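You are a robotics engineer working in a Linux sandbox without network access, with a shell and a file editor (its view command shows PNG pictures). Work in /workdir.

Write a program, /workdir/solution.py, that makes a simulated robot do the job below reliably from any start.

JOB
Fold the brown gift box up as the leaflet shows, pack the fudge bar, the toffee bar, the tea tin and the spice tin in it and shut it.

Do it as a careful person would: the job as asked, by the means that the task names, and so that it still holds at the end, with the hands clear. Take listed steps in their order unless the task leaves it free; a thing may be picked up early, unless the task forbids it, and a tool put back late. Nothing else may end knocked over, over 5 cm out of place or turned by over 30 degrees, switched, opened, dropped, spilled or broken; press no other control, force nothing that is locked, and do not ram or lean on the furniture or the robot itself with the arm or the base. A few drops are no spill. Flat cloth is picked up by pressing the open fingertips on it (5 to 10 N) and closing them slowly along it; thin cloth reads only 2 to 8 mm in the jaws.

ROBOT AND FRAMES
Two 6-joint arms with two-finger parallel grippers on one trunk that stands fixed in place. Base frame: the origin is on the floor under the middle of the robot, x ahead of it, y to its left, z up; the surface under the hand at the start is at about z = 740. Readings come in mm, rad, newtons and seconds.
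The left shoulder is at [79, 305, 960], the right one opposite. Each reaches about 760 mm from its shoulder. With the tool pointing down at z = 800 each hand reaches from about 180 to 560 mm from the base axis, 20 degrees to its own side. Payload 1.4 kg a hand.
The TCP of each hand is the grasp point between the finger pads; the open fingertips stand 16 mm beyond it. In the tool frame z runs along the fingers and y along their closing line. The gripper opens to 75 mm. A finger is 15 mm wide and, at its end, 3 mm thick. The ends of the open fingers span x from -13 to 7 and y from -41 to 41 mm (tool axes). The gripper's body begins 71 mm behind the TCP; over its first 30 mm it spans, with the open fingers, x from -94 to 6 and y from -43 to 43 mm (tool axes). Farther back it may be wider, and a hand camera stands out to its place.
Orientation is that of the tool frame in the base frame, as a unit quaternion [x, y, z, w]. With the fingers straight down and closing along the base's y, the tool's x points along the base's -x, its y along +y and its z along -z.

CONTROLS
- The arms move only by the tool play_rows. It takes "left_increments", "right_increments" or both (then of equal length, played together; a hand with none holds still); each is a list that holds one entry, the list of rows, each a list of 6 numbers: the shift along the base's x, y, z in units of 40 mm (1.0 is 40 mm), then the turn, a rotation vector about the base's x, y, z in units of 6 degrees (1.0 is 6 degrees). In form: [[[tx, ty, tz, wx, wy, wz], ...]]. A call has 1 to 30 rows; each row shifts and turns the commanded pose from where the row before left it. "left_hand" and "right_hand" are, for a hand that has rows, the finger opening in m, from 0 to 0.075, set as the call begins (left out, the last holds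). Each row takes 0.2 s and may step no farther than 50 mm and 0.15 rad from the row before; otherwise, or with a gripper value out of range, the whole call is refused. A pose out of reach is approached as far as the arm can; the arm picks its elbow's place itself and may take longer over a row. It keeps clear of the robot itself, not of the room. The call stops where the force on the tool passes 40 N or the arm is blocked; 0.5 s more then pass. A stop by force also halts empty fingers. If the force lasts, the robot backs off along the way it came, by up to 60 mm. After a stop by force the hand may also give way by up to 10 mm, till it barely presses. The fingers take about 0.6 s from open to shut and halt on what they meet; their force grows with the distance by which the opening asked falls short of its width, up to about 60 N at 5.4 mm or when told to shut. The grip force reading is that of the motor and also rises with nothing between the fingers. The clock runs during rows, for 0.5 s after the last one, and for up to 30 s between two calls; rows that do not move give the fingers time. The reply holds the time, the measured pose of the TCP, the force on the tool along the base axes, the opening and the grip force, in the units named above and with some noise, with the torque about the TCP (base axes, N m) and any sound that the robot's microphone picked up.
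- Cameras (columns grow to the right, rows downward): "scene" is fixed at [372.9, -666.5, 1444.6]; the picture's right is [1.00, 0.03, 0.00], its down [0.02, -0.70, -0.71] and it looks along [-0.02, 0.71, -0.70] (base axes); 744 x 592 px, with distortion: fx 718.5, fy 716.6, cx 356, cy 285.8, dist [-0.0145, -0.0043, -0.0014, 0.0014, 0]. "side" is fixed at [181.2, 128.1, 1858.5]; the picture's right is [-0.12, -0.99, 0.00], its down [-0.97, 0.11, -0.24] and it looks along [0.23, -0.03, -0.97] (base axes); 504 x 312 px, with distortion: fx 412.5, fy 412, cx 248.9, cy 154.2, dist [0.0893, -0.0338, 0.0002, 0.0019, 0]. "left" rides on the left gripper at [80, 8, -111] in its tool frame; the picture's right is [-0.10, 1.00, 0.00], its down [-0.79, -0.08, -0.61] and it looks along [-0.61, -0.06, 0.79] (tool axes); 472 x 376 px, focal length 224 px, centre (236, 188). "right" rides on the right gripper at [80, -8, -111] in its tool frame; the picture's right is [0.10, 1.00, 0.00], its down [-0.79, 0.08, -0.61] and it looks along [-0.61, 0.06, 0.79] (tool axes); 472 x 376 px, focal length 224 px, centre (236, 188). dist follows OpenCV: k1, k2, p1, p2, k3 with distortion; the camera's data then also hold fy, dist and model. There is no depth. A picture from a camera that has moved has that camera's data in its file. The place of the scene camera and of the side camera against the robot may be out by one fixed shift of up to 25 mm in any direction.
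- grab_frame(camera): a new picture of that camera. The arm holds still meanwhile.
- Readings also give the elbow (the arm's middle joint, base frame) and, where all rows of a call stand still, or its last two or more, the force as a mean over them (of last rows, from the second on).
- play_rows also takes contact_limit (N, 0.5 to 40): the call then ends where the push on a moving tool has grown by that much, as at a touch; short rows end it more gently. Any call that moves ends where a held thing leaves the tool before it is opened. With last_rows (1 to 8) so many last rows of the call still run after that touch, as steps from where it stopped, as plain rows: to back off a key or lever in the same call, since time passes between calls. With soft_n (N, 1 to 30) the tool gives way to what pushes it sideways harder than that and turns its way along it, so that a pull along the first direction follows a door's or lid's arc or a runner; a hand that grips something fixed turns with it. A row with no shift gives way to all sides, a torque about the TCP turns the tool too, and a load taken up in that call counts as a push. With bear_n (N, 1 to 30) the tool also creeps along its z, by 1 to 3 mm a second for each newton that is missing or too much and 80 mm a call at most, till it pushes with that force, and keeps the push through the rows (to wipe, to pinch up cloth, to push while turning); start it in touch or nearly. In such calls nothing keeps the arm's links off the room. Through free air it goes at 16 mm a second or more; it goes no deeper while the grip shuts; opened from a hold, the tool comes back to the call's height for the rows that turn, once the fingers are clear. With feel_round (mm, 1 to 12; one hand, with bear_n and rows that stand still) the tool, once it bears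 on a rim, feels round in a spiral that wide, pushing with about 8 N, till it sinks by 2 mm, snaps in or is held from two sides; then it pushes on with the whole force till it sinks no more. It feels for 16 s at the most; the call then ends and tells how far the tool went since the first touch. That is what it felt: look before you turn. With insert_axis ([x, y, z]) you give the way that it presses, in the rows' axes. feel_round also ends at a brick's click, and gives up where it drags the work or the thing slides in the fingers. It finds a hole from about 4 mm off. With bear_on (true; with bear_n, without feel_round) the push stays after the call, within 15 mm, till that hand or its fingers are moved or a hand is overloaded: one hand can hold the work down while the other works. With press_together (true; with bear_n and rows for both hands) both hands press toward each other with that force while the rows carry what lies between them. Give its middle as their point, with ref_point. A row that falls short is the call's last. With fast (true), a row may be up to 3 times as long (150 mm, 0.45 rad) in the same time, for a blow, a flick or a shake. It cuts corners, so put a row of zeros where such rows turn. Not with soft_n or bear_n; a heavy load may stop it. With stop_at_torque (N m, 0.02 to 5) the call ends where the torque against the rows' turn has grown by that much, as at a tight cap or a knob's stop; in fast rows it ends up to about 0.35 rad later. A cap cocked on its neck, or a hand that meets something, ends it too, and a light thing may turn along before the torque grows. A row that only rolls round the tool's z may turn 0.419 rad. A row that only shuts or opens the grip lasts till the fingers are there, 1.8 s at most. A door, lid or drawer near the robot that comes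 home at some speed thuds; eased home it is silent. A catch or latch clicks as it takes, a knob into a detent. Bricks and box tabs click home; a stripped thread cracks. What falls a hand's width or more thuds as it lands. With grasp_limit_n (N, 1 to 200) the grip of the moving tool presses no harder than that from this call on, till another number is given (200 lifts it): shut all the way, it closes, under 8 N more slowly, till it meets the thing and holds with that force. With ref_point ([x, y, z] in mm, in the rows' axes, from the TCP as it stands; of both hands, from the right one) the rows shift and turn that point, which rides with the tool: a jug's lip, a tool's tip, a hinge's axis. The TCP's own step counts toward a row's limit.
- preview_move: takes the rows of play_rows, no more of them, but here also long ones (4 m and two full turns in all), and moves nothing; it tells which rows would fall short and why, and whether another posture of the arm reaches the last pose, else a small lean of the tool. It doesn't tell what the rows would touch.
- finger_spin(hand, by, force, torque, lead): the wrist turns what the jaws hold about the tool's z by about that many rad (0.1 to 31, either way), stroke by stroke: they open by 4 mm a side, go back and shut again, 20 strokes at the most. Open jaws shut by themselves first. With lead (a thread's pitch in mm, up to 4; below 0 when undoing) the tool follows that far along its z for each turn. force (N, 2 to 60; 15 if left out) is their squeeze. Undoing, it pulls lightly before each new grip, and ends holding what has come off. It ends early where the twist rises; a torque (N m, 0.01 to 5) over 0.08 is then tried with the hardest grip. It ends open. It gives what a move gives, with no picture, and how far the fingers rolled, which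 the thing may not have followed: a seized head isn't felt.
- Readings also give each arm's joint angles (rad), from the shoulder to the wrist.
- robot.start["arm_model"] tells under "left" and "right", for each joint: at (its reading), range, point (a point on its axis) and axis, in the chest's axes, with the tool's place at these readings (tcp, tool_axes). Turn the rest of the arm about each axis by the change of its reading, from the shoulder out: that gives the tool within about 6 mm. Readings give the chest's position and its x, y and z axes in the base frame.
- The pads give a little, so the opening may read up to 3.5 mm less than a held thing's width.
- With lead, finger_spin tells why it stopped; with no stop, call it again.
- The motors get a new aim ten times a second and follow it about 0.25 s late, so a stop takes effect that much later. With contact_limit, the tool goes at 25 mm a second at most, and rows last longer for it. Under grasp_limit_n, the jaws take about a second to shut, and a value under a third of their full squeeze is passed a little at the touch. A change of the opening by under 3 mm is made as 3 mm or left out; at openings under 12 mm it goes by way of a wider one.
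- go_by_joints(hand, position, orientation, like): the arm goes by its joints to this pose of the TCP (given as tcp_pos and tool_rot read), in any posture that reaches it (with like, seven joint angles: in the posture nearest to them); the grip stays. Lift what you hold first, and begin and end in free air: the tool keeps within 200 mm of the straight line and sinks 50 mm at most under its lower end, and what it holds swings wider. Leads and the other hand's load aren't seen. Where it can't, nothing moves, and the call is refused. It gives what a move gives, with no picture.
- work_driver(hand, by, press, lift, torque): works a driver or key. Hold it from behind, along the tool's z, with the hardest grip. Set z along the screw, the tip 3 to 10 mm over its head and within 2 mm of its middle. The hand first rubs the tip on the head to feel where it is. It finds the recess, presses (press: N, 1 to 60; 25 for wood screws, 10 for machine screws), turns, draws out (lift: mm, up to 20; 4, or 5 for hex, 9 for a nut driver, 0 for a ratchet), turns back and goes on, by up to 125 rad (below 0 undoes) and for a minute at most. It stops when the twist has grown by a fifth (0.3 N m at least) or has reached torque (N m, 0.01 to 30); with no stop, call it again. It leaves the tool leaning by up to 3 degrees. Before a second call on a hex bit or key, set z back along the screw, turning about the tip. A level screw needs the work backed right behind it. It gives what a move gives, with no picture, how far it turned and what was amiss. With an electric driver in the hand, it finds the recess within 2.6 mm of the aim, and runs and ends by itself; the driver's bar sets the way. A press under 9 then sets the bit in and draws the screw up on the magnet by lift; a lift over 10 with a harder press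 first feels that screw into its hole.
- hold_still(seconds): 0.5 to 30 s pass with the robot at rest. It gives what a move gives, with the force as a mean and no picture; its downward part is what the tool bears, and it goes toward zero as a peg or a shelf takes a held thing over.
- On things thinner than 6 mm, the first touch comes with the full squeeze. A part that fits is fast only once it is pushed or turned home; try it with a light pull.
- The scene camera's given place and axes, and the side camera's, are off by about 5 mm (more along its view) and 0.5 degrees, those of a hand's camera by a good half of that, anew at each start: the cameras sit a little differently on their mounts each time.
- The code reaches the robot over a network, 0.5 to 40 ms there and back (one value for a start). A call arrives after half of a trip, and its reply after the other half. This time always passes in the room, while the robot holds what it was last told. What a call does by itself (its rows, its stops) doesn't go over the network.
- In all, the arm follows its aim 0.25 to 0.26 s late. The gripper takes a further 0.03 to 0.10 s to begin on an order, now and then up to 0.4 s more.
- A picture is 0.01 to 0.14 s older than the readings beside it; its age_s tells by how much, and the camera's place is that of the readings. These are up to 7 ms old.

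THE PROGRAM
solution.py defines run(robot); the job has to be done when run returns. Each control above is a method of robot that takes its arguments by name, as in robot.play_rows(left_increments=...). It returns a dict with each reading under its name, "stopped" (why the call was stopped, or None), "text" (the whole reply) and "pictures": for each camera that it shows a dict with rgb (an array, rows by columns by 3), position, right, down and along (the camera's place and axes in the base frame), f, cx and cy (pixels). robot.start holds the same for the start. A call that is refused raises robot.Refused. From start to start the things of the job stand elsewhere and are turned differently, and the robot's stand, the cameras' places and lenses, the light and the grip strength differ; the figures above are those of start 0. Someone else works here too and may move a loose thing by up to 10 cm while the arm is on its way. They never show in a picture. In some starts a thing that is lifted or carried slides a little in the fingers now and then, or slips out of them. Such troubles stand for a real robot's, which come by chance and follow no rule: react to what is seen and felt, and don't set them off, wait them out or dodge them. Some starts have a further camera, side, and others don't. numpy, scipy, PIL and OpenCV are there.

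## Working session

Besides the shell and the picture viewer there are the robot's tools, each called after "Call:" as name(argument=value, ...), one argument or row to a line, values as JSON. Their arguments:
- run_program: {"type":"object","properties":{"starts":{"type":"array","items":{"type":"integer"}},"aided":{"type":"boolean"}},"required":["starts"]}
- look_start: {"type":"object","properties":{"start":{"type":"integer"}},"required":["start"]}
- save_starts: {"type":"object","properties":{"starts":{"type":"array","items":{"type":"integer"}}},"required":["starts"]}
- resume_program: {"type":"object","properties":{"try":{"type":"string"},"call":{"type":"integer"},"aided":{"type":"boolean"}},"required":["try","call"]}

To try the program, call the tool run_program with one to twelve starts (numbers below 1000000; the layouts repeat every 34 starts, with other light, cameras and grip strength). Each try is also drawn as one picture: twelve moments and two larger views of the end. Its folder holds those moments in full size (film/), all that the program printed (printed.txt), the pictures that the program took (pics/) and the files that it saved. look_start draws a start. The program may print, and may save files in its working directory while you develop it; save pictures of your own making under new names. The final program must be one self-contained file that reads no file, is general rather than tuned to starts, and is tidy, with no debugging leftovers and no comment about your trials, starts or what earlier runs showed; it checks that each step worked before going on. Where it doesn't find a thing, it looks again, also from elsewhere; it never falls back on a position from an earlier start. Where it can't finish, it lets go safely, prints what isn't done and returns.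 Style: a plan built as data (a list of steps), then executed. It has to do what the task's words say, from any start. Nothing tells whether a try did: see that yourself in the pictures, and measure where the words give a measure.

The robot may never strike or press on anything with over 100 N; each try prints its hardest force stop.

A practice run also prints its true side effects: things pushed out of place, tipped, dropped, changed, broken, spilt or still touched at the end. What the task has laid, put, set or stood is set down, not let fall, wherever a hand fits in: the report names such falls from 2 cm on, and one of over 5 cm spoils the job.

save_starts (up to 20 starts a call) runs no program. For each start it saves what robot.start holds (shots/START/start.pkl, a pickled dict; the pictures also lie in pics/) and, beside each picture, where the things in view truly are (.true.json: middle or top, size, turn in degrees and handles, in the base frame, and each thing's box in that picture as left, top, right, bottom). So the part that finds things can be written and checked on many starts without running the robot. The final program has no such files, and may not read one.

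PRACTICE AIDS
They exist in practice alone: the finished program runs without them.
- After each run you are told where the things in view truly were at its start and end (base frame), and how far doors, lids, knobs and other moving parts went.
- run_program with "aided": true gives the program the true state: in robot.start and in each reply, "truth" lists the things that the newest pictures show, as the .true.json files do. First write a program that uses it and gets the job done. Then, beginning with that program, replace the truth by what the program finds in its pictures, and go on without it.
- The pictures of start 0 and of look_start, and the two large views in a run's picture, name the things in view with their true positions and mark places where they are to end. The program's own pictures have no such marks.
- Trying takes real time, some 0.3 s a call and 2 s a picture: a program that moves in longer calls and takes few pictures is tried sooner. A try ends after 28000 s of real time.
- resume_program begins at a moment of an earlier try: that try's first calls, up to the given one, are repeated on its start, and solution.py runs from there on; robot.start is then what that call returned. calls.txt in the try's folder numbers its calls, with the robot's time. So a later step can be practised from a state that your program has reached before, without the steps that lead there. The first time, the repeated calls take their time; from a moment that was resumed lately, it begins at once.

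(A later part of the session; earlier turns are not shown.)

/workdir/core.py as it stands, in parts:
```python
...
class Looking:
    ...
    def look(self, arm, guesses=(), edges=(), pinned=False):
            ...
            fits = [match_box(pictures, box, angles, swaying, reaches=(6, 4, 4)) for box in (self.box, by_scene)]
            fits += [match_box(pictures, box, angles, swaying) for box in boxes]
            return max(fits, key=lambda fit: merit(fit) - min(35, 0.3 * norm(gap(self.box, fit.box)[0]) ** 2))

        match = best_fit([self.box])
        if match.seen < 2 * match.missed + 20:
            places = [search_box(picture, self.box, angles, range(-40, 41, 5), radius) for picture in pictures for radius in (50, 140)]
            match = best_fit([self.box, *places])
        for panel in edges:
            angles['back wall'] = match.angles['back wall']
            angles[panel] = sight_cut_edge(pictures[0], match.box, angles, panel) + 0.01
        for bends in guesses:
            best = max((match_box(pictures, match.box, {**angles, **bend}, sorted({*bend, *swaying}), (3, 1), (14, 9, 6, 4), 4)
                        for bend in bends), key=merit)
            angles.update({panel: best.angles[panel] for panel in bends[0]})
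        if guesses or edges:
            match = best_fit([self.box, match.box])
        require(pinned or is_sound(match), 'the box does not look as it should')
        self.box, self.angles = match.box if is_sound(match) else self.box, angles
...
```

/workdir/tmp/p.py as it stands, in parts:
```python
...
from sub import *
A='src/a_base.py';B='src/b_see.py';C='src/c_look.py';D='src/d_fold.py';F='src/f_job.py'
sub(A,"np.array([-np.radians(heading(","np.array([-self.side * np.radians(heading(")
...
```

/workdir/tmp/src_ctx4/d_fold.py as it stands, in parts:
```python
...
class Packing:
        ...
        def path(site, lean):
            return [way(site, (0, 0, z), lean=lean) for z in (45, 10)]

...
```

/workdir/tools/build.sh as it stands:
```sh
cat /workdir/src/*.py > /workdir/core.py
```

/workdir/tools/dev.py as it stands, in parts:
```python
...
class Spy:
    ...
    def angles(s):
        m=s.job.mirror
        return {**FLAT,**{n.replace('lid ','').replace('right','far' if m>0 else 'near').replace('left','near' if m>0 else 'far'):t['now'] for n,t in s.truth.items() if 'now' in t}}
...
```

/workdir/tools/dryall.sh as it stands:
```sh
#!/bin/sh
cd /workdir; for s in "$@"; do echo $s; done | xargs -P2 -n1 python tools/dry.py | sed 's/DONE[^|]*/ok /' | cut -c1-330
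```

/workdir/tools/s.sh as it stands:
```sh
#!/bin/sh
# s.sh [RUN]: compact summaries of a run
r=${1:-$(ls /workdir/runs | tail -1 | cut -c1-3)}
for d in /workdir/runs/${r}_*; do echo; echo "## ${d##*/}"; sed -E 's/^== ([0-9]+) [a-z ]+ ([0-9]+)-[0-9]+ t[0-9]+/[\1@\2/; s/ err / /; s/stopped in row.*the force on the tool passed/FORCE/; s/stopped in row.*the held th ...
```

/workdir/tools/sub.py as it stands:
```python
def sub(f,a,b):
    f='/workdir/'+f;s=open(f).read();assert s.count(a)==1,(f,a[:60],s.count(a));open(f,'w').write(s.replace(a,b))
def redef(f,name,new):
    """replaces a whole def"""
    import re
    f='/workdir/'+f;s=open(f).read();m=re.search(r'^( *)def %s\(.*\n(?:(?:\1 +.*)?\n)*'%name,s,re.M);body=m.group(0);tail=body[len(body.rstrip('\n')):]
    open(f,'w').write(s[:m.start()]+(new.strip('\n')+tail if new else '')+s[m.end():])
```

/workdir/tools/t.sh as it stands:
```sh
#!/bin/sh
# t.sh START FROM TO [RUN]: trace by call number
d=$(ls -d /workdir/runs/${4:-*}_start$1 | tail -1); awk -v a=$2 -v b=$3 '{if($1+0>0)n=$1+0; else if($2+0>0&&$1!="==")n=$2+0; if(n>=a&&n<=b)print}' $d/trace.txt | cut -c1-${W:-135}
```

Call:
run_program(
  starts=[148,149,150,151,152,153],
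  aided=true,
)

```text
start 148: the program ran to its end; ended at 918 s after 616 calls; force stops 0; side effects: none; picture: runs/083_start148/film.png
truly, at the start (base frame, mm): brown gift box middle [460.0, 65.0, 741.0], turned 143.0 degrees; fudge bar middle [502.0, 307.0, 751.0], turned 139.0 degrees; brown gift box inside top [459.0, 64.0, 743.0], turned 143.0 degrees; toffee bar middle [712.0, -298.0, 751.0], turned -97.0 degrees; tea tin middle [628.0, 309.0, 751.0], turned -63.0 degrees; spice tin middle [515.0, -340.0, 751.0], turned 26.0 degrees; brown gift box right front ear middle [437.0, 215.0, 741.0], turned to -0.0 degrees (shut 90.0, open 0.0); brown gift box right side middle [373.0, 132.0, 741.0], turned to -0.0 degrees (shut 90.0, open 0.0); brown gift box right back ear middle [310.0, 49.0, 741.0], turned to 0.0 degrees (shut 90.0, open 0.0); brown gift box front wall middle [524.0, 148.0, 741.0], turned to -0.0 degrees (shut 90.0, open 0.0); brown gift box wall top middle [542.0, 171.0, 741.0], turned to -0.0 degrees (shut 90.0, open 0.0); brown gift box inner wall middle [559.0, 194.0, 741.0], turned to -0.0 degrees (shut 90.0, open 0.0); brown gift box back wall middle [397.0, -18.0, 741.0], turned to -0.0 degrees (shut 90.0, open 0.0); brown gift box right lid wing middle [256.0, -40.0, 741.0], turned to 0.0 degrees (shut 90.0, open 0.0); brown gift box lid flap middle [279.0, -173.0, 741.0], turned to 0.0 degrees (shut 90.0, open 0.0); brown gift box left front ear middle [611.0, 82.0, 741.0], turned to -0.0 degrees (shut 90.0, open 0.0)
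truly, at the end (base frame, mm): brown gift box middle [382.0, 36.0, 741.0], turned -180.0 degrees; fudge bar middle [344.0, 66.0, 754.0], turned 91.0 degrees; brown gift box inside top [383.0, 34.0, 743.0], turned -180.0 degrees; toffee bar middle [419.0, 1.0, 754.0], turned -89.0 degrees; tea tin middle [418.0, 65.0, 754.0], turned -157.0 degrees; spice tin middle [348.0, -7.0, 754.0], turned 123.0 degrees; brown gift box wall top middle [382.0, 112.0, 793.0], turned to 88.5 degrees (shut 90.0, open 0.0); brown gift box right front ear middle [327.0, 111.0, 767.0], turned to 89.6 degrees (shut 90.0, open 0.0); brown gift box front wall middle [382.0, 115.0, 767.0], turned to 89.4 degrees (shut 90.0, open 0.0); brown gift box lid flap middle [382.0, 103.0, 774.0], turned to 87.9 degrees (shut 90.0, open 0.0); brown gift box inner wall middle [382.0, 108.0, 768.0], turned to 90.7 degrees (shut 90.0, open 0.0); brown gift box left front ear middle [437.0, 112.0, 767.0], turned to 89.6 degrees (shut 90.0, open 0.0); brown gift box lid middle [383.0, 28.0, 794.0], turned to 91.7 degrees (shut 90.0, open 0.0); brown gift box right back ear middle [328.0, -41.0, 767.0], turned to 89.5 degrees (shut 90.0, open 0.0); brown gift box back wall middle [383.0, -45.0, 767.0], turned to 87.5 degrees (shut 90.0, open 0.0); brown gift box right lid wing middle [304.0, 31.0, 774.0], turned to 92.9 degrees (shut 90.0, open 0.0)
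truly, parts that move: brown gift box right front ear turns from 90 (shut) to 0 (open) degrees: -0 at the start, -77.5 to 168.2 on the way, 89.6 at the end; brown gift box right side turns from 90 (shut) to 0 (open) degrees: -0 at the start, -0 to 160.8 on the way, 90.5 at the end; brown gift box right back ear turns from 90 (shut) to 0 (open) degrees: 0 at the start, -77.4 to 168.9 on the way, 89.5 at the end; brown gift box front wall turns from 90 (shut) to 0 (open) degrees: -0 at the start, -0 to 90.5 on the way, 89.4 at the end; brown gift box wall top turns from 90 (shut) to 0 (open) degrees: -0 at the start, -0.1 to 98.1 on the way, 88.5 at the end; brown gift box inner wall turns from 90 (shut) to 0 (open) degrees: -0 at the start, -0 to 114.1 on the way, 90.7 at the end; brown gift box back wall turns from 90 (shut) to 0 (open) degrees: -0 at the start, -1.6 to 90.5 on the way, 87.5 at the end; brown gift box right lid wing turns from 90 (shut) to 0 (open) degrees: 0 at the start, 0 to 172 on the way, 92.9 at the end

start 149: the program ran to its end; ended at 968 s after 637 calls; force stops 1, the hardest at 40 N; side effects: none; picture: runs/083_start149/film.png
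truly, at the start (base frame, mm): brown gift box middle [456.0, 40.0, 741.0], turned -44.0 degrees; fudge bar middle [649.0, 380.0, 751.0], turned 25.0 degrees; brown gift box inside top [457.0, 41.0, 743.0], turned -44.0 degrees; toffee bar middle [366.0, -286.0, 751.0], turned 74.0 degrees; tea tin middle [437.0, 303.0, 751.0], turned -140.0 degrees; spice tin middle [550.0, -225.0, 751.0], turned 171.0 degrees; brown gift box inner wall middle [343.0, -77.0, 741.0], turned to -0.0 degrees (shut 90.0, open 0.0); brown gift box wall top middle [363.0, -57.0, 741.0], turned to -0.0 degrees (shut 90.0, open 0.0); brown gift box front wall middle [383.0, -36.0, 741.0], turned to -0.0 degrees (shut 90.0, open 0.0); brown gift box left front ear middle [304.0, 40.0, 741.0], turned to -0.0 degrees (shut 90.0, open 0.0); brown gift box right front ear middle [462.0, -112.0, 741.0], turned to -0.0 degrees (shut 90.0, open 0.0); brown gift box left side middle [376.0, 116.0, 741.0], turned to -0.0 degrees (shut 90.0, open 0.0); brown gift box right side middle [535.0, -36.0, 741.0], turned to -0.0 degrees (shut 90.0, open 0.0); brown gift box back wall middle [528.0, 115.0, 741.0], turned to -0.0 degrees (shut 90.0, open 0.0); brown gift box left back ear middle [449.0, 191.0, 741.0], turned to 0.0 degrees (shut 90.0, open 0.0); brown gift box right back ear middle [607.0, 39.0, 741.0], turned to 0.0 degrees (shut 90.0, open 0.0)
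truly, at the end (base frame, mm): brown gift box middle [385.0, -35.0, 741.0], turned 0.0 degrees; fudge bar middle [418.0, -4.0, 754.0], turned -90.0 degrees; brown gift box inside top [385.0, -34.0, 743.0], turned 0.0 degrees; toffee bar middle [346.0, -63.0, 754.0], turned 90.0 degrees; tea tin middle [349.0, 4.0, 754.0], turned 128.0 degrees; spice tin middle [418.0, -67.0, 754.0], turned -118.0 degrees; brown gift box wall top middle [384.0, -111.0, 793.0], turned to 89.2 degrees (shut 90.0, open 0.0); brown gift box left front ear middle [330.0, -111.0, 767.0], turned to 89.6 degrees (shut 90.0, open 0.0); brown gift box front wall middle [384.0, -115.0, 767.0], turned to 89.4 degrees (shut 90.0, open 0.0); brown gift box lid flap middle [384.0, -103.0, 774.0], turned to 88.1 degrees (shut 90.0, open 0.0); brown gift box inner wall middle [384.0, -108.0, 767.0], turned to 90.0 degrees (shut 90.0, open 0.0); brown gift box left back ear middle [329.0, 41.0, 767.0], turned to 89.5 degrees (shut 90.0, open 0.0); brown gift box back wall middle [385.0, 45.0, 767.0], turned to 87.4 degrees (shut 90.0, open 0.0); brown gift box lid middle [385.0, -28.0, 794.0], turned to 91.5 degrees (shut 90.0, open 0.0); brown gift box left lid wing middle [306.0, -32.0, 774.0], turned to 93.3 degrees (shut 90.0, open 0.0); brown gift box left side middle [301.0, -35.0, 767.0], turned to 90.3 degrees (shut 90.0, open 0.0)
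truly, parts that move: brown gift box inner wall turns from 90 (shut) to 0 (open) degrees: -0 at the start, -0 to 106.5 on the way, 90 at the end; brown gift box wall top turns from 90 (shut) to 0 (open) degrees: -0 at the start, -0 to 97.7 on the way, 89.2 at the end; brown gift box front wall turns from 90 (shut) to 0 (open) degrees: -0 at the start, -0 to 90.5 on the way, 89.4 at the end; brown gift box left front ear turns from 90 (shut) to 0 (open) degrees: -0 at the start, -77.5 to 171.3 on the way, 89.6 at the end; brown gift box right front ear turns from 90 (shut) to 0 (open) degrees: -0 at the start, -76.4 to 172 on the way, 89.8 at the end; brown gift box left side turns from 90 (shut) to 0 (open) degrees: -0 at the start, -0 to 160.8 on the way, 90.3 at the end; brown gift box right side turns from 90 (shut) to 0 (open) degrees: -0 at the start, -0 to 160.6 on the way, 90.2 at the end; brown gift box back wall turns from 90 (shut) to 0 (open) degrees: -0 at the start, -1.8 to 90.5 on the way, 87.4 at the end

start 150: the program ran to its end; ended at 913 s after 592 calls; force stops 0; side effects: none; picture: runs/083_start150/film.png
truly, at the start (base frame, mm): brown gift box middle [468.0, -61.0, 741.0], turned 145.0 degrees; fudge bar middle [551.0, 259.0, 751.0], turned -104.0 degrees; brown gift box inside top [467.0, -62.0, 743.0], turned 145.0 degrees; toffee bar middle [445.0, -437.0, 751.0], turned 138.0 degrees; tea tin middle [422.0, 381.0, 751.0], turned -106.0 degrees; spice tin middle [279.0, -388.0, 751.0], turned 41.0 degrees; brown gift box lid middle [351.0, -229.0, 741.0], turned to 0.0 degrees (shut 90.0, open 0.0); brown gift box right lid wing middle [268.0, -175.0, 741.0], turned to 0.0 degrees (shut 90.0, open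 0.0); brown gift box lid flap middle [297.0, -306.0, 741.0], turned to 0.0 degrees (shut 90.0, open 0.0); brown gift box back wall middle [408.0, -147.0, 741.0], turned to -0.0 degrees (shut 90.0, open 0.0); brown gift box left lid wing middle [431.0, -288.0, 741.0], turned to 0.0 degrees (shut 90.0, open 0.0); brown gift box right front ear middle [438.0, 88.0, 741.0], turned to -0.0 degrees (shut 90.0, open 0.0); brown gift box right back ear middle [319.0, -84.0, 741.0], turned to 0.0 degrees (shut 90.0, open 0.0); brown gift box right side middle [378.0, 2.0, 741.0], turned to -0.0 degrees (shut 90.0, open 0.0); brown gift box left back ear middle [498.0, -209.0, 741.0], turned to 0.0 degrees (shut 90.0, open 0.0); brown gift box front wall middle [528.0, 25.0, 741.0], turned to -0.0 degrees (shut 90.0, open 0.0)
truly, at the end (base frame, mm): brown gift box middle [386.0, 30.0, 741.0], turned -179.0 degrees; fudge bar middle [349.0, 58.0, 754.0], turned 91.0 degrees; tea tin middle [422.0, 65.0, 754.0], turned 141.0 degrees; spice tin middle [350.0, -19.0, 754.0], turned -173.0 degrees; brown gift box wall top middle [385.0, 106.0, 793.0], turned to 89.5 degrees (shut 90.0, open 0.0); brown gift box front wall middle [385.0, 109.0, 767.0], turned to 89.4 degrees (shut 90.0, open 0.0); brown gift box lid flap middle [385.0, 97.0, 774.0], turned to 87.9 degrees (shut 90.0, open 0.0); brown gift box inner wall middle [385.0, 102.0, 767.0], turned to 89.7 degrees (shut 90.0, open 0.0); brown gift box left front ear middle [439.0, 106.0, 767.0], turned to 89.6 degrees (shut 90.0, open 0.0); brown gift box right back ear middle [331.0, -47.0, 767.0], turned to 89.5 degrees (shut 90.0, open 0.0); brown gift box back wall middle [386.0, -51.0, 767.0], turned to 87.5 degrees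 (shut 90.0, open 0.0); brown gift box lid middle [386.0, 22.0, 794.0], turned to 91.7 degrees (shut 90.0, open 0.0); brown gift box right lid wing middle [307.0, 25.0, 774.0], turned to 92.6 degrees (shut 90.0, open 0.0); brown gift box right side middle [302.0, 29.0, 767.0], turned to 90.6 degrees (shut 90.0, open 0.0); brown gift box left back ear middle [442.0, -46.0, 767.0], turned to 89.5 degrees (shut 90.0, open 0.0); brown gift box left lid wing middle [464.0, 27.0, 774.0], turned to 92.8 degrees (shut 90.0, open 0.0)
truly, parts that move: brown gift box lid turns from 90 (shut) to 0 (open) degrees: 0 at the start, -2.8 to 93.8 on the way, 91.7 at the end; brown gift box right lid wing turns from 90 (shut) to 0 (open) degrees: 0 at the start, 0 to 172 on the way, 92.6 at the end; brown gift box lid flap turns from 90 (shut) to 0 (open) degrees: 0 at the start, 0 to 134.8 on the way, 87.9 at the end; brown gift box back wall turns from 90 (shut) to 0 (open) degrees: -0 at the start, -1.7 to 90.5 on the way, 87.5 at the end; brown gift box left lid wing turns from 90 (shut) to 0 (open) degrees: 0 at the start, 0 to 172 on the way, 92.8 at the end; brown gift box right front ear turns from 90 (shut) to 0 (open) degrees: -0 at the start, -78.2 to 170.9 on the way, 89.6 at the end; brown gift box right back ear turns from 90 (shut) to 0 (open) degrees: 0 at the start, -78.2 to 170.6 on the way, 89.5 at the end; brown gift box right side turns from 90 (shut) to 0 (open) degrees: -0 at the start, -0 to 161 on the way, 90.6 at the end

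start 151: the program ran to its end; ended at 997 s after 669 calls; force stops 0; side effects: none; picture: runs/083_start151/film.png
truly, at the start (base frame, mm): brown gift box middle [549.0, 63.0, 741.0], turned 25.0 degrees; fudge bar middle [437.0, 422.0, 751.0], turned -3.0 degrees; brown gift box inside top [548.0, 65.0, 743.0], turned 25.0 degrees; toffee bar middle [390.0, -151.0, 751.0], turned 124.0 degrees; tea tin middle [615.0, 491.0, 751.0], turned -5.0 degrees; spice tin middle [478.0, -276.0, 751.0], turned -26.0 degrees; brown gift box lid flap middle [424.0, 336.0, 741.0], turned to 0.0 degrees (shut 90.0, open 0.0); brown gift box left lid wing middle [372.0, 211.0, 741.0], turned to 0.0 degrees (shut 90.0, open 0.0); brown gift box lid middle [464.0, 249.0, 741.0], turned to 0.0 degrees (shut 90.0, open 0.0)
truly, at the end (base frame, mm): brown gift box middle [384.0, -30.0, 741.0], turned 0.0 degrees; fudge bar middle [421.0, 7.0, 754.0], turned -91.0 degrees; brown gift box inside top [384.0, -29.0, 743.0], turned 0.0 degrees; toffee bar middle [346.0, -57.0, 754.0], turned -90.0 degrees; tea tin middle [351.0, 13.0, 754.0], turned -110.0 degrees; spice tin middle [419.0, -61.0, 754.0], turned 58.0 degrees; brown gift box wall top middle [383.0, -106.0, 793.0], turned to 88.4 degrees (shut 90.0, open 0.0); brown gift box left front ear middle [329.0, -106.0, 767.0], turned to 89.6 degrees (shut 90.0, open 0.0); brown gift box front wall middle [383.0, -110.0, 767.0], turned to 89.4 degrees (shut 90.0, open 0.0); brown gift box lid flap middle [383.0, -98.0, 774.0], turned to 87.9 degrees (shut 90.0, open 0.0); brown gift box inner wall middle [383.0, -103.0, 768.0], turned to 90.8 degrees (shut 90.0, open 0.0); brown gift box right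 front ear middle [438.0, -107.0, 767.0], turned to 89.6 degrees (shut 90.0, open 0.0); brown gift box left back ear middle [329.0, 46.0, 767.0], turned to 89.5 degrees (shut 90.0, open 0.0); brown gift box back wall middle [384.0, 50.0, 767.0], turned to 87.5 degrees (shut 90.0, open 0.0); brown gift box lid middle [384.0, -23.0, 794.0], turned to 91.7 degrees (shut 90.0, open 0.0); brown gift box left lid wing middle [305.0, -26.0, 774.0], turned to 91.9 degrees (shut 90.0, open 0.0)
truly, parts that move: brown gift box lid flap turns from 90 (shut) to 0 (open) degrees: 0 at the start, 0 to 134 on the way, 87.9 at the end; brown gift box left lid wing turns from 90 (shut) to 0 (open) degrees: 0 at the start, 0 to 172 on the way, 91.9 at the end; brown gift box lid turns from 90 (shut) to 0 (open) degrees: 0 at the start, -2.5 to 92.3 on the way, 91.7 at the end; brown gift box right lid wing turns from 90 (shut) to 0 (open) degrees: 0 at the start, 0 to 172 on the way, 94.1 at the end; brown gift box left back ear turns from 90 (shut) to 0 (open) degrees: 0 at the start, -78.2 to 169.1 on the way, 89.5 at the end; brown gift box back wall turns from 90 (shut) to 0 (open) degrees: -0 at the start, -1.7 to 90.5 on the way, 87.5 at the end; brown gift box right back ear turns from 90 (shut) to 0 (open) degrees: 0 at the start, -76.5 to 171.8 on the way, 89.5 at the end; brown gift box left side turns from 90 (shut) to 0 (open) degrees: -0 at the start, -0 to 161 on the way, 90.2 at the end

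start 152: the program ran to its end; ended at 974 s after 650 calls; force stops 1, the hardest at 40 N; side effects: none; picture: runs/083_start152/film.png
truly, at the start (base frame, mm): brown gift box middle [434.0, -24.0, 741.0], turned -7.0 degrees; fudge bar middle [488.0, 325.0, 751.0], turned 163.0 degrees; brown gift box inside top [434.0, -22.0, 743.0], turned -7.0 degrees; toffee bar middle [454.0, -302.0, 751.0], turned -47.0 degrees; tea tin middle [492.0, 403.0, 751.0], turned -104.0 degrees; spice tin middle [334.0, -289.0, 751.0], turned -165.0 degrees; brown gift box left front ear middle [313.0, -116.0, 741.0], turned to -0.0 degrees (shut 90.0, open 0.0); brown gift box wall top middle [418.0, -157.0, 741.0], turned to -0.0 degrees (shut 90.0, open 0.0); brown gift box front wall middle [422.0, -128.0, 741.0], turned to -0.0 degrees (shut 90.0, open 0.0); brown gift box left side middle [325.0, -11.0, 741.0], turned to -0.0 degrees (shut 90.0, open 0.0); brown gift box inner wall middle [415.0, -185.0, 741.0], turned to -0.0 degrees (shut 90.0, open 0.0); brown gift box left back ear middle [337.0, 92.0, 741.0], turned to 0.0 degrees (shut 90.0, open 0.0); brown gift box left lid wing middle [359.0, 193.0, 741.0], turned to 0.0 degrees (shut 90.0, open 0.0); brown gift box back wall middle [446.0, 80.0, 741.0], turned to -0.0 degrees (shut 90.0, open 0.0); brown gift box lid middle [457.0, 179.0, 741.0], turned to 0.0 degrees (shut 90.0, open 0.0); brown gift box right front ear middle [531.0, -141.0, 741.0], turned to -0.0 degrees (shut 90.0, open 0.0)
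truly, at the end (base frame, mm): brown gift box middle [384.0, -33.0, 741.0], turned -1.0 degrees; fudge bar middle [416.0, 0.0, 754.0], turned 89.0 degrees; brown gift box inside top [384.0, -32.0, 743.0], turned -1.0 degrees; toffee bar middle [346.0, -63.0, 754.0], turned 90.0 degrees; tea tin middle [348.0, 5.0, 754.0], turned 145.0 degrees; spice tin middle [418.0, -66.0, 754.0], turned -87.0 degrees; brown gift box wall top middle [383.0, -109.0, 793.0], turned to 88.5 degrees (shut 90.0, open 0.0); brown gift box left front ear middle [329.0, -109.0, 767.0], turned to 89.6 degrees (shut 90.0, open 0.0); brown gift box front wall middle [383.0, -113.0, 767.0], turned to 89.4 degrees (shut 90.0, open 0.0); brown gift box lid flap middle [384.0, -101.0, 774.0], turned to 87.9 degrees (shut 90.0, open 0.0); brown gift box inner wall middle [384.0, -106.0, 768.0], turned to 90.7 degrees (shut 90.0, open 0.0); brown gift box right front ear middle [438.0, -110.0, 767.0], turned to 89.6 degrees (shut 90.0, open 0.0); brown gift box left back ear middle [330.0, 43.0, 767.0], turned to 89.5 degrees (shut 90.0, open 0.0); brown gift box back wall middle [385.0, 47.0, 767.0], turned to 87.5 degrees (shut 90.0, open 0.0); brown gift box lid middle [384.0, -26.0, 794.0], turned to 91.6 degrees (shut 90.0, open 0.0); brown gift box left lid wing middle [306.0, -29.0, 774.0], turned to 92.5 degrees (shut 90.0, open 0.0)
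truly, parts that move: brown gift box left front ear turns from 90 (shut) to 0 (open) degrees: -0 at the start, -77.7 to 169.7 on the way, 89.6 at the end; brown gift box wall top turns from 90 (shut) to 0 (open) degrees: -0 at the start, -0.1 to 97.9 on the way, 88.5 at the end; brown gift box front wall turns from 90 (shut) to 0 (open) degrees: -0 at the start, -0 to 90.5 on the way, 89.4 at the end; brown gift box left side turns from 90 (shut) to 0 (open) degrees: -0 at the start, -0 to 160.9 on the way, 90.5 at the end; brown gift box inner wall turns from 90 (shut) to 0 (open) degrees: -0 at the start, -0 to 109.7 on the way, 90.7 at the end; brown gift box left back ear turns from 90 (shut) to 0 (open) degrees: 0 at the start, -77.6 to 170.6 on the way, 89.5 at the end; brown gift box left lid wing turns from 90 (shut) to 0 (open) degrees: 0 at the start, 0 to 172 on the way, 92.5 at the end; brown gift box back wall turns from 90 (shut) to 0 (open) degrees: -0 at the start, -1.9 to 90.5 on the way, 87.5 at the end

start 153: the program ran to its end; ended at 914 s after 591 calls; force stops 0; side effects: none; picture: runs/083_start153/film.png
truly, at the start (base frame, mm): brown gift box middle [385.0, 202.0, 741.0], turned 150.0 degrees; fudge bar middle [375.0, 422.0, 751.0], turned -123.0 degrees; brown gift box inside top [384.0, 200.0, 743.0], turned 150.0 degrees; toffee bar middle [291.0, -214.0, 751.0], turned 79.0 degrees; tea tin middle [279.0, 452.0, 751.0], turned -119.0 degrees; spice tin middle [353.0, -451.0, 751.0], turned 105.0 degrees; brown gift box lid middle [282.0, 25.0, 741.0], turned to -0.0 degrees (shut 90.0, open 0.0); brown gift box front wall middle [438.0, 292.0, 741.0], turned to -0.0 degrees (shut 90.0, open 0.0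); brown gift box lid flap middle [234.0, -56.0, 741.0], turned to 0.0 degrees (shut 90.0, open 0.0); brown gift box right front ear middle [344.0, 348.0, 741.0], turned to -0.0 degrees (shut 90.0, open 0.0); brown gift box wall top middle [453.0, 317.0, 741.0], turned to -0.0 degrees (shut 90.0, open 0.0); brown gift box right side middle [291.0, 257.0, 741.0], turned to 0.0 degrees (shut 90.0, open 0.0); brown gift box right lid wing middle [195.0, 73.0, 741.0], turned to 0.0 degrees (shut 90.0, open 0.0); brown gift box left lid wing middle [366.0, -27.0, 741.0], turned to 0.0 degrees (shut 90.0, open 0.0); brown gift box inner wall middle [467.0, 342.0, 741.0], turned to -0.0 degrees (shut 90.0, open 0.0); brown gift box back wall middle [332.0, 111.0, 741.0], turned to -0.0 degrees (shut 90.0, open 0.0)
truly, at the end (base frame, mm): brown gift box middle [388.0, 33.0, 741.0], turned -180.0 degrees; fudge bar middle [352.0, 56.0, 754.0], turned 90.0 degrees; brown gift box inside top [388.0, 31.0, 743.0], turned -180.0 degrees; toffee bar middle [422.0, 1.0, 754.0], turned 91.0 degrees; tea tin middle [423.0, 61.0, 754.0], turned 104.0 degrees; spice tin middle [353.0, -7.0, 754.0], turned -144.0 degrees; brown gift box wall top middle [387.0, 109.0, 793.0], turned to 89.5 degrees (shut 90.0, open 0.0); brown gift box front wall middle [387.0, 112.0, 767.0], turned to 89.4 degrees (shut 90.0, open 0.0); brown gift box lid flap middle [387.0, 101.0, 773.0], turned to 87.8 degrees (shut 90.0, open 0.0); brown gift box inner wall middle [387.0, 105.0, 767.0], turned to 89.7 degrees (shut 90.0, open 0.0); brown gift box right back ear middle [333.0, -44.0, 767.0], turned to 89.5 degrees (shut 90.0, open 0.0); brown gift box back wall middle [388.0, -47.0, 767.0], turned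 to 87.5 degrees (shut 90.0, open 0.0); brown gift box lid middle [388.0, 26.0, 793.0], turned to 91.8 degrees (shut 90.0, open 0.0); brown gift box right lid wing middle [309.0, 28.0, 774.0], turned to 93.0 degrees (shut 90.0, open 0.0); brown gift box right side middle [304.0, 32.0, 767.0], turned to 90.3 degrees (shut 90.0, open 0.0); brown gift box left back ear middle [444.0, -43.0, 767.0], turned to 89.4 degrees (shut 90.0, open 0.0)
truly, parts that move: brown gift box lid turns from 90 (shut) to 0 (open) degrees: -0 at the start, -2.8 to 92.1 on the way, 91.8 at the end; brown gift box front wall turns from 90 (shut) to 0 (open) degrees: -0 at the start, -0 to 90.5 on the way, 89.4 at the end; brown gift box lid flap turns from 90 (shut) to 0 (open) degrees: 0 at the start, 0 to 134.7 on the way, 87.8 at the end; brown gift box right front ear turns from 90 (shut) to 0 (open) degrees: -0 at the start, -77.5 to 170.7 on the way, 89.6 at the end; brown gift box wall top turns from 90 (shut) to 0 (open) degrees: -0 at the start, -0 to 98 on the way, 89.5 at the end; brown gift box right side turns from 90 (shut) to 0 (open) degrees: 0 at the start, 0 to 161 on the way, 90.3 at the end; brown gift box right lid wing turns from 90 (shut) to 0 (open) degrees: 0 at the start, 0 to 172 on the way, 93 at the end; brown gift box left lid wing turns from 90 (shut) to 0 (open) degrees: 0 at the start, 0 to 172 on the way, 94.4 at the end
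```

```bash
cd /workdir; W=90 sh tools/s.sh | sed 's/^gauge.*mirror \([-0-9]*\).*\[10@/m\1 [10@/' | cut -c1-900; grep -c "" /dev/null; for d in runs/083_*; do awk '/^== 10/{exit} /!!|stopped/{print FILENAME, substr($0,1,90)}' $d/sum.txt; done
```

```text
## 083_start148
m-1 [10@302 FW:89 wt:89 iw:91 nfe:90|[11@330|[12@349|[13@387 fw:61|[14@424 flap:69|[15@461|[16@494|[17@506|[18@519|[19@546|[20@560|   room 5.6 fudge bar fud -38,-31/-38,-32 tof 37,39/35,36 tea 37,-26/36,-29 spi -37,49/-36|[21@574|[22@579 BW:88 lid:92 flap:88 nbe:90 fbe:89|DONE fw:94|
## 083_start149
m1 [10@298 FW:89 wt:89 iw:90|[11@324|375 pinch:947 l e2,-5,15 F0,0,3 w21 B:(396,-102,-5,22) nw:34 FORCE its limit at 40 N (the |!! 377 fold the near wing: the left hand was held up|look 387 inspect 2,0,-1 nw 65/34|[12@343|[13@409 fw:61|[14@446 flap:70|look 486 inspect 0,0,-1 fw 60/61 nw 53/60|[15@483|[16@515|[17@527|[18@554|[19@568|[20@582|   room 10.5 toffee bar fud 44,40/34,32 tof -39,-26/-38,-28 tea -37,45/-35,39 spi 35,-29/3|[21@596|[22@600 BW:87 lid:92 flap:88|DONE nw:93|
## 083_start150
m-1 [10@274 FW:89 wt:90 iw:90|[11@300|[12@319|[13@357 fw:61|[14@394 flap:70|[15@431|[16@463|[17@475|[18@488|511 carry:1471 l e26,227,1 F2,0,0 w21 tea:(437,304,751,0) LEFT the tool; the commanded pos|!! 513 pack the tea tin: the left hand was held up|[19@502|[20@536|   room 9.3 fudge bar fud -38,-27/-37,-29 tof 36,37/34,34 tea 37,-33/37,-34 spi -39,57/-37|[21@550|[22@555 BW:88 lid:92 flap:88 nbe:90|DONE|
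## 083_start151
m1 [10@328 FW:89 wt:88 iw:91|[11@354|[12@373|[13@433 fw:60|[14@470 flap:69|[15@510|[16@543|[17@555|[18@573|[19@587|[20@614|   room 11.4 toffee bar fud 38,39/36,39 tof -38,-25/-38,-27 tea -35,48/-34,43 spi 36,-28/3|[21@628|[22@632 BW:88 lid:92 flap:88 nbe:90 fbe:90|DONE fw:94|
## 083_start152
m1 [10@329 FW:89 wt:88 iw:91|[11@355|[12@374|[13@415 fw:61|[14@452 flap:69|[15@489|[16@521|[17@533|556 carry:1471 r e182,-340,10 F3,0,0 w13 tof:(532,-447,751,0) LEFT the tool; the commanded|!! 558 pack the toffee bar: the right hand was held up|[18@547|[19@581|[20@595|   room 8.6 toffee bar fud 33,36/32,33 tof -39,-28/-38,-30 tea -39,41/-37,38 spi 34,-30/33|[21@609|[22@613 BW:88 lid:92 flap:88 nbe:90 fbe:90|DONE|
## 083_start153
m-1 [10@292 FW:89 wt:90 iw:90|[11@318|[12@337|[13@375 fw:61|[14@412 flap:70|[15@449|[16@482|[17@494|[18@507|[19@521|[20@535|   room 15.1 fudge bar fud -37,-22/-36,-24 tof 34,35/33,33 tea 36,-25/35,-27 spi -37,47/-3|[21@549|[22@554 BW:88 lid:92 flap:88 nbe:90|DONE fw:94|
0
runs/083_start152/sum.txt 141 stroke:917 r e-21,-5,14 F0,1,0 w48 B:(439,-23,-5,0) ns:23 stopped in row 3 (right hand
```

```bash
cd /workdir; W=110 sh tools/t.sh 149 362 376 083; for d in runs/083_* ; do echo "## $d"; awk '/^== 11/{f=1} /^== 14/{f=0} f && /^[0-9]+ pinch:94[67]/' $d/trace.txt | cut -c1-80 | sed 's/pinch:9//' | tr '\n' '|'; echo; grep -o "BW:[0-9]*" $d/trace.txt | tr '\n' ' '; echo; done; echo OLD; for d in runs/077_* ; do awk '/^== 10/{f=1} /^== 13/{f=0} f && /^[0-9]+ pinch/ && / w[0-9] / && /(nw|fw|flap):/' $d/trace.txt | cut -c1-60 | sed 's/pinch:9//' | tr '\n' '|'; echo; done
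```

```text
362 pry:926 l e-7,3,1 F3,-4,-2 w75 
363 rock_bac:877 l e-1,0,1 F0,0,-2 w75 B:(384,-101,-3,0)
364 gauge:1041 l e0,0,1 F-4,3,-1 w75 
   look 366 gauge:1042 err 1,2,0 nw 21/20
367 gauge:1041 l e1,0,1 F4,-2,1 w75 
   look 369 gauge:1042 err 2,2,0 nw 18/20
370 approach:894<pinch l e-2,0,0 F1,-1,2 w75 
   look 372 approach:895<pinch err 1,0,0
373 pinch:945 l e-1,0,1 F1,1,2 w75 B:(385,-97,-3,19)
374 pinch:946 l e-2,2,-1 F1,0,2 w75 
375 pinch:947 l e2,-5,15 F0,0,3 w21 B:(396,-102,-5,22) nw:34 stopped in row 1 (left hand): the force on the to
## runs/083_start148
377 46 r e-3,-3,-3 F-1,0,1 w75 |378 47 r e13,1,18 F-3,-2,11 w2 B:(392,94,0,26) nw:87|414 46 r e0,0,-1 F0,0,1 w75 |415 47 r e-3,1,23 F3,1,9 w2 B:(389,98,0,25) fw:89|451 46 r e-5,0,0 F-2,0,1 w74 |452 47 r e-3,7,9 F-2,-1,6 w2 B:(383,102,0,25) flap:88|
BW:88 BW:31 BW:31 BW:28 BW:26 BW:25 BW:22 BW:22 BW:90 BW:86 BW:90 BW:88 
## runs/083_start149
374 46 l e-2,2,-1 F1,0,2 w75 |375 47 l e2,-5,15 F0,0,3 w21 B:(396,-102,-5,22) nw:34 stopped in row 1 (l|399 46 l e-1,1,-2 F1,1,1 w75 B:(396,-102,-4,20)|400 47 l e4,1,5 F-2,2,5 w2 B:(392,-100,-4,26) nw:89|436 46 l e-4,1,-3 F-3,1,3 w75 |437 47 l e-5,0,21 F3,0,8 w2 B:(391,-98,0,26) fw:89|473 46 l e-2,2,-2 F0,0,1 w75 |474 47 l e-1,-4,11 F-3,1,7 w2 B:(385,-91,0,26) flap:89|
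BW:88 BW:32 BW:31 BW:28 BW:26 BW:22 BW:23 BW:90 BW:86 BW:90 BW:87 BW:87 
## runs/083_start150
347 46 r e-1,-1,0 F0,2,2 w74 |348 47 r e10,1,13 F-3,-1,8 w2 B:(388,94,0,27) nw:87|384 46 r e2,1,3 F0,0,2 w75 |385 47 r e-4,0,19 F3,2,6 w2 B:(391,96,0,26) fw:88|421 46 r e-2,0,1 F0,0,1 w75 |422 47 r e-2,5,7 F-4,-2,4 w2 B:(383,91,0,26) flap:89|
BW:87 BW:32 BW:32 BW:28 BW:26 BW:21 BW:22 BW:90 BW:87 BW:90 BW:88 
## runs/083_start151
423 46 l e-1,2,-1 F0,1,2 w75 B:(388,-97,-3,22)|424 47 l e10,-3,12 F-3,2,6 w2 B:(390,-99,-3,27) nw:88|460 46 l e0,-2,1 F0,-1,2 w75 |461 47 l e-13,1,27 F2,-2,9 w2 B:(376,-95,0,26) fw:87|500 46 l e-1,-1,1 F0,0,2 w75 |501 47 l e0,-6,11 F-1,2,6 w2 B:(382,-98,0,26) flap:88|
BW:88 BW:32 BW:31 BW:28 BW:26 BW:25 BW:22 BW:23 BW:90 BW:86 BW:90 BW:88 
## runs/083_start152
405 46 l e-2,2,-3 F0,1,0 w75 B:(387,-93,-2,23)|406 47 l e15,-2,20 F-1,2,14 w2 B:(394,-95,-1,26) nw:87|442 46 l e-3,-1,0 F-1,0,2 w75 |443 47 l e-10,1,12 F4,-2,4 w2 B:(385,-94,0,27) fw:87|479 46 l e-3,1,-2 F-1,0,2 w75 B:(383,-99,0,22)|480 47 l e-1,-1,8 F-2,1,6 w2 B:(384,-92,0,26) flap:89|
BW:88 BW:31 BW:31 BW:28 BW:25 BW:25 BW:22 BW:23 BW:90 BW:86 BW:90 BW:88 
## runs/083_start153
365 46 r e-1,-2,-2 F0,-2,2 w75 |366 47 r e7,1,10 F-3,0,6 w2 B:(382,94,0,27) nw:88|402 46 r e-1,-1,1 F-1,-1,1 w75 |403 47 r e-11,-3,14 F4,2,6 w2 B:(383,92,0,26) fw:87|439 46 r e-2,0,-2 F0,1,3 w75 B:(378,94,0,21)|440 47 r e0,3,8 F-3,-1,5 w2 B:(379,86,0,25) flap:89|
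BW:86 BW:31 BW:31 BW:28 BW:26 BW:25 BW:22 BW:22 BW:90 BW:87 BW:90 BW:88 
OLD
357 27 r e22,3,27 F-3,-1,16 w2 B:(391,111,2,0) nw:84|358 33 r e8,-2,0 F-2,1,-1 w2 B:(386,107,2,0) nw:88|393 27 r e-17,-3,29 F2,2,11 w2 B:(379,94,-1,0) fw:86|429 27 r e1,18,28 F-4,-2,14 w2 B:(380,111,0,0) flap:8|
355 27 r e21,3,25 F-2,-2,16 w2 B:(397,106,2,0) nw:85|356 33 r e5,-1,1 F-2,-2,2 w2 B:(386,104,2,1) nw:88|391 27 r e-21,-3,29 F1,2,11 w2 B:(370,97,0,0) fw:85|427 27 r e-1,18,27 F-4,0,15 w2 B:(381,110,0,0) flap:8|428 33 r e-2,6,1 F-2,-1,-1 w2 B:(380,103,0,0) flap:88|
388 27 l e19,-2,28 F-2,2,16 w2 B:(390,-112,-1,0) nw:8|389 33 l e6,0,1 F-3,2,-1 w2 B:(385,-111,-1,1) nw:88|424 27 l e-21,4,28 F2,-2,10 w2 B:(379,-97,0,0) fw:85|460 27 l e1,-14,27 F-2,0,15 w2 B:(382,-105,0,0) flap:|
329 27 l e10,-1,26 F-5,0,18 w6 B:(413,-109,-2,0) nw:5|330 31 l e17,-3,7 F2,-1,2 w2 B:(406,-109,-2,0) nw:83|331 33 l e5,0,0 F-1,1,0 w2 B:(400,-107,-2,0) nw:86|384 27 l e-16,5,27 F1,-1,10 w2 B:(374,-102,3,0) fw:86|440 27 l e-2,-19,29 F-4,0,16 w2 B:(383,-143,0,0) flap|441 33 l e-4,-4,1 F-2,2,1 w2 B:(384,-133,1,0) flap:88|
```

```bash
cd /workdir && python - <<'E'
import sys;sys.path.insert(0,'tools')
from sub import sub
sub('src/c_look.py','''        for panel in edges:
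            angles['back wall'] = match.angles['back wall']
''','''        if edges:
            angles['back wall'] = match.angles['back wall']
        for panel in edges:
''')
E
sh tools/build.sh; diff solution_080.py core.py | grep '^[<>]' | cut -c1-150; sh tools/dryall.sh 13 23 | sed 's/room[^|]*|//'; cp solution.py tools/stub.py; cp core.py solution.py; cp core.py solution_084.py; python -c "import solution;print(len(solution.PLAN))"; grep -n "open(\|pickle\|truth\|/workdir" solution.py; ls runs | grep -E "start(259|26[0-9]|27[0-9])$"
```

```text
<         'floor': Panel(None, (0, 0), (0, 1), both_ways((84, -79.1), (84, 79.1))),
>         'floor': Panel(None, (0, 79.1), (0, -1), both_ways((84, -79.1), (84, 79.1))),
<     poses = {None: frame(origin=UP * CARD / 2)}
>     """The poses of all panels. The floor tips about the back crease, but only until the back wall lies on the table."""
>     poses, angles = {None: frame(origin=UP * CARD / 2)}, {**angles, 'floor': min(angles['floor'], max(angles['back wall'], 0))}
>         if edges:
>             angles['back wall'] = match.angles['back wall']
<         self.hands.travel(arm, arm.nearest(way(self.site((0, y), (1, 0), (0, ENDS[hand])), (0, 0, 110))), 100, grip=0)
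>         self.hands.travel(arm, arm.nearest(self.lifted(way(self.site((0, y), (1, 0), (0, ENDS[hand])), (0, 0, 110)))), 100, grip=0)
< LID_UP, LID_DOWN = [(30, 0), (46, 20), (48, 46), (70, 40)], [(88, 68), (88, 80), (88, 91)]
> LID_UP, LID_DOWN = [(25, 0), (46, 20), (48, 46), (70, 40)], [(88, 68), (88, 80), (88, 91)]
>     def lifted(self, goal, share=1.0):
>         """Where a goal on the flat lid is while the folded back wall holds the lid in the air."""
>         crease = self.crease('back wall')
>         along = max(0, place(inverse(crease) @ goal.pose, TIP)[0])
>         return Way(frame(origin=crease[:3, :3] @ (ray(share * self.angles['back wall']) - ray(0)) * along) @ goal.pose)
> 
>     def rocking(self, goal):
>         """The arc down to a goal, along which the fingers rock a raised lid onto the table and the tray into the air."""
>         count = 12 if norm(gap(goal.pose, self.lifted(goal).pose)[0]) > 5 else 1
>         return [self.lifted(goal, share) for share in np.linspace(0, 1, count)[::-1]]
> 
>     def rock_back(self, arm):
>         """Lets the lid rise under the fingers, which eases the tray down onto its floor."""
>         if self.angles['back wall']:
>             self.hands.move(arm, self.rocking(arm.goal)[::-1], rest=1)
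>         self.angles['floor'] = 0
> 
<         move(arm, way(crease, (width - 32, 0, 15)), step=15)
>         move(arm, self.rocking(way(crease, (width - 32, 0, 15))), step=15)
>         self.rock_back(arm)
<         self.approach(arm, lambda: astride(0, 60), 75)
<         move(arm, [astride(tilt, 20), astride(tilt, 5)])
>         self.approach(arm, lambda: self.lifted(astride(0, 60)), 75)
>         move(arm, [*self.rocking(astride(0, 20))[:-1], astride(tilt, 20), astride(tilt, 5)])
<         self.travel(arm, arm.nearest(way(self.crease(panel, hand, at), (-35 if steep else -135, 0, 85))), 75)
>         self.travel(arm, arm.nearest(self.lifted(way(self.crease(panel, hand, at), (-35 if steep else -135, 0, 85)))), 75)
<             self.approach(arm, lambda: way(self.crease(panel, hand, at), (width - 32, 0, 60)), 75)
>             self.approach(arm, lambda: self.lifted(way(self.crease(panel, hand, at), (width - 32, 0, 60))), 75)
>         self.rock_back(arm)
>     def stand_back(self, hand, y):
>         self.travel(self.arm(hand), way(self.site((0, y + 170 * ENDS[hand]), (1, 0), (0, ENDS[hand])), (0, 0, 90), lean=25))
> 
<         arm, end = self.other(self.arm(hand)), ENDS[hand]
<         self.travel(self.arm(hand), way(self.site((0, y + 170 * end), (1, 0), (0, end)), (0, 0, 90), lean=25))
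<         site = self.site((0, y), (0, end), (-1, 0))
<         self.travel(arm, way(site, (0, 0, 25), tilt, lean), 0)
<         self.hands.move(arm, [way(site, (0, 0, 5), tilt, lean, force=(0, 0, -press)) for press in (0, 16)], step=8)
>         arm, site = self.other(self.arm(hand)), self.site((0, y), (0, ENDS[hand]), (-1, 0))
>         self.stand_back(hand, y)
>         self.travel(arm, self.lifted(way(site, (0, 0, 25), tilt, lean)), 0)
>         pressing = way(site, (0, 0, 5), tilt, lean, force=(0, 0, -16))
>         self.hands.move(arm, [*self.rocking(pressing), pressing], step=8)
>         self.angles['floor'] = 90 * (y > PANELS['floor'].crease[1])
>                 if self.angles['floor']:
>                     self.stand_back(hand, pin.y)
>                     self.rock_back(self.other(self.arm(hand)))
<         """Tips the tray onto its back wall, which the table thus folds up, and sets it down where both hands reach it.
>         """Tips the tray onto its back wall, which the table thus folds up, and sets it down again.
<         self.box, self.angles['back wall'] = self.stand(385, 30), 32
>         self.box, self.angles['back wall'] = self.stand(385), 32
<         self.put_back = None
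>         self.put_back, self.angles['floor'] = None, 0
>     Step('fold the back wall up', Job.raise_back),
<     Step('fold the back wall up', Job.raise_back),
>     Step('slide the box to where both hands reach it', Job.shift_box, (385, 30)),
23 |  ok | 754
13 |  ok | 763
23
076_start264
077_start264
081_start264
082_start264
```

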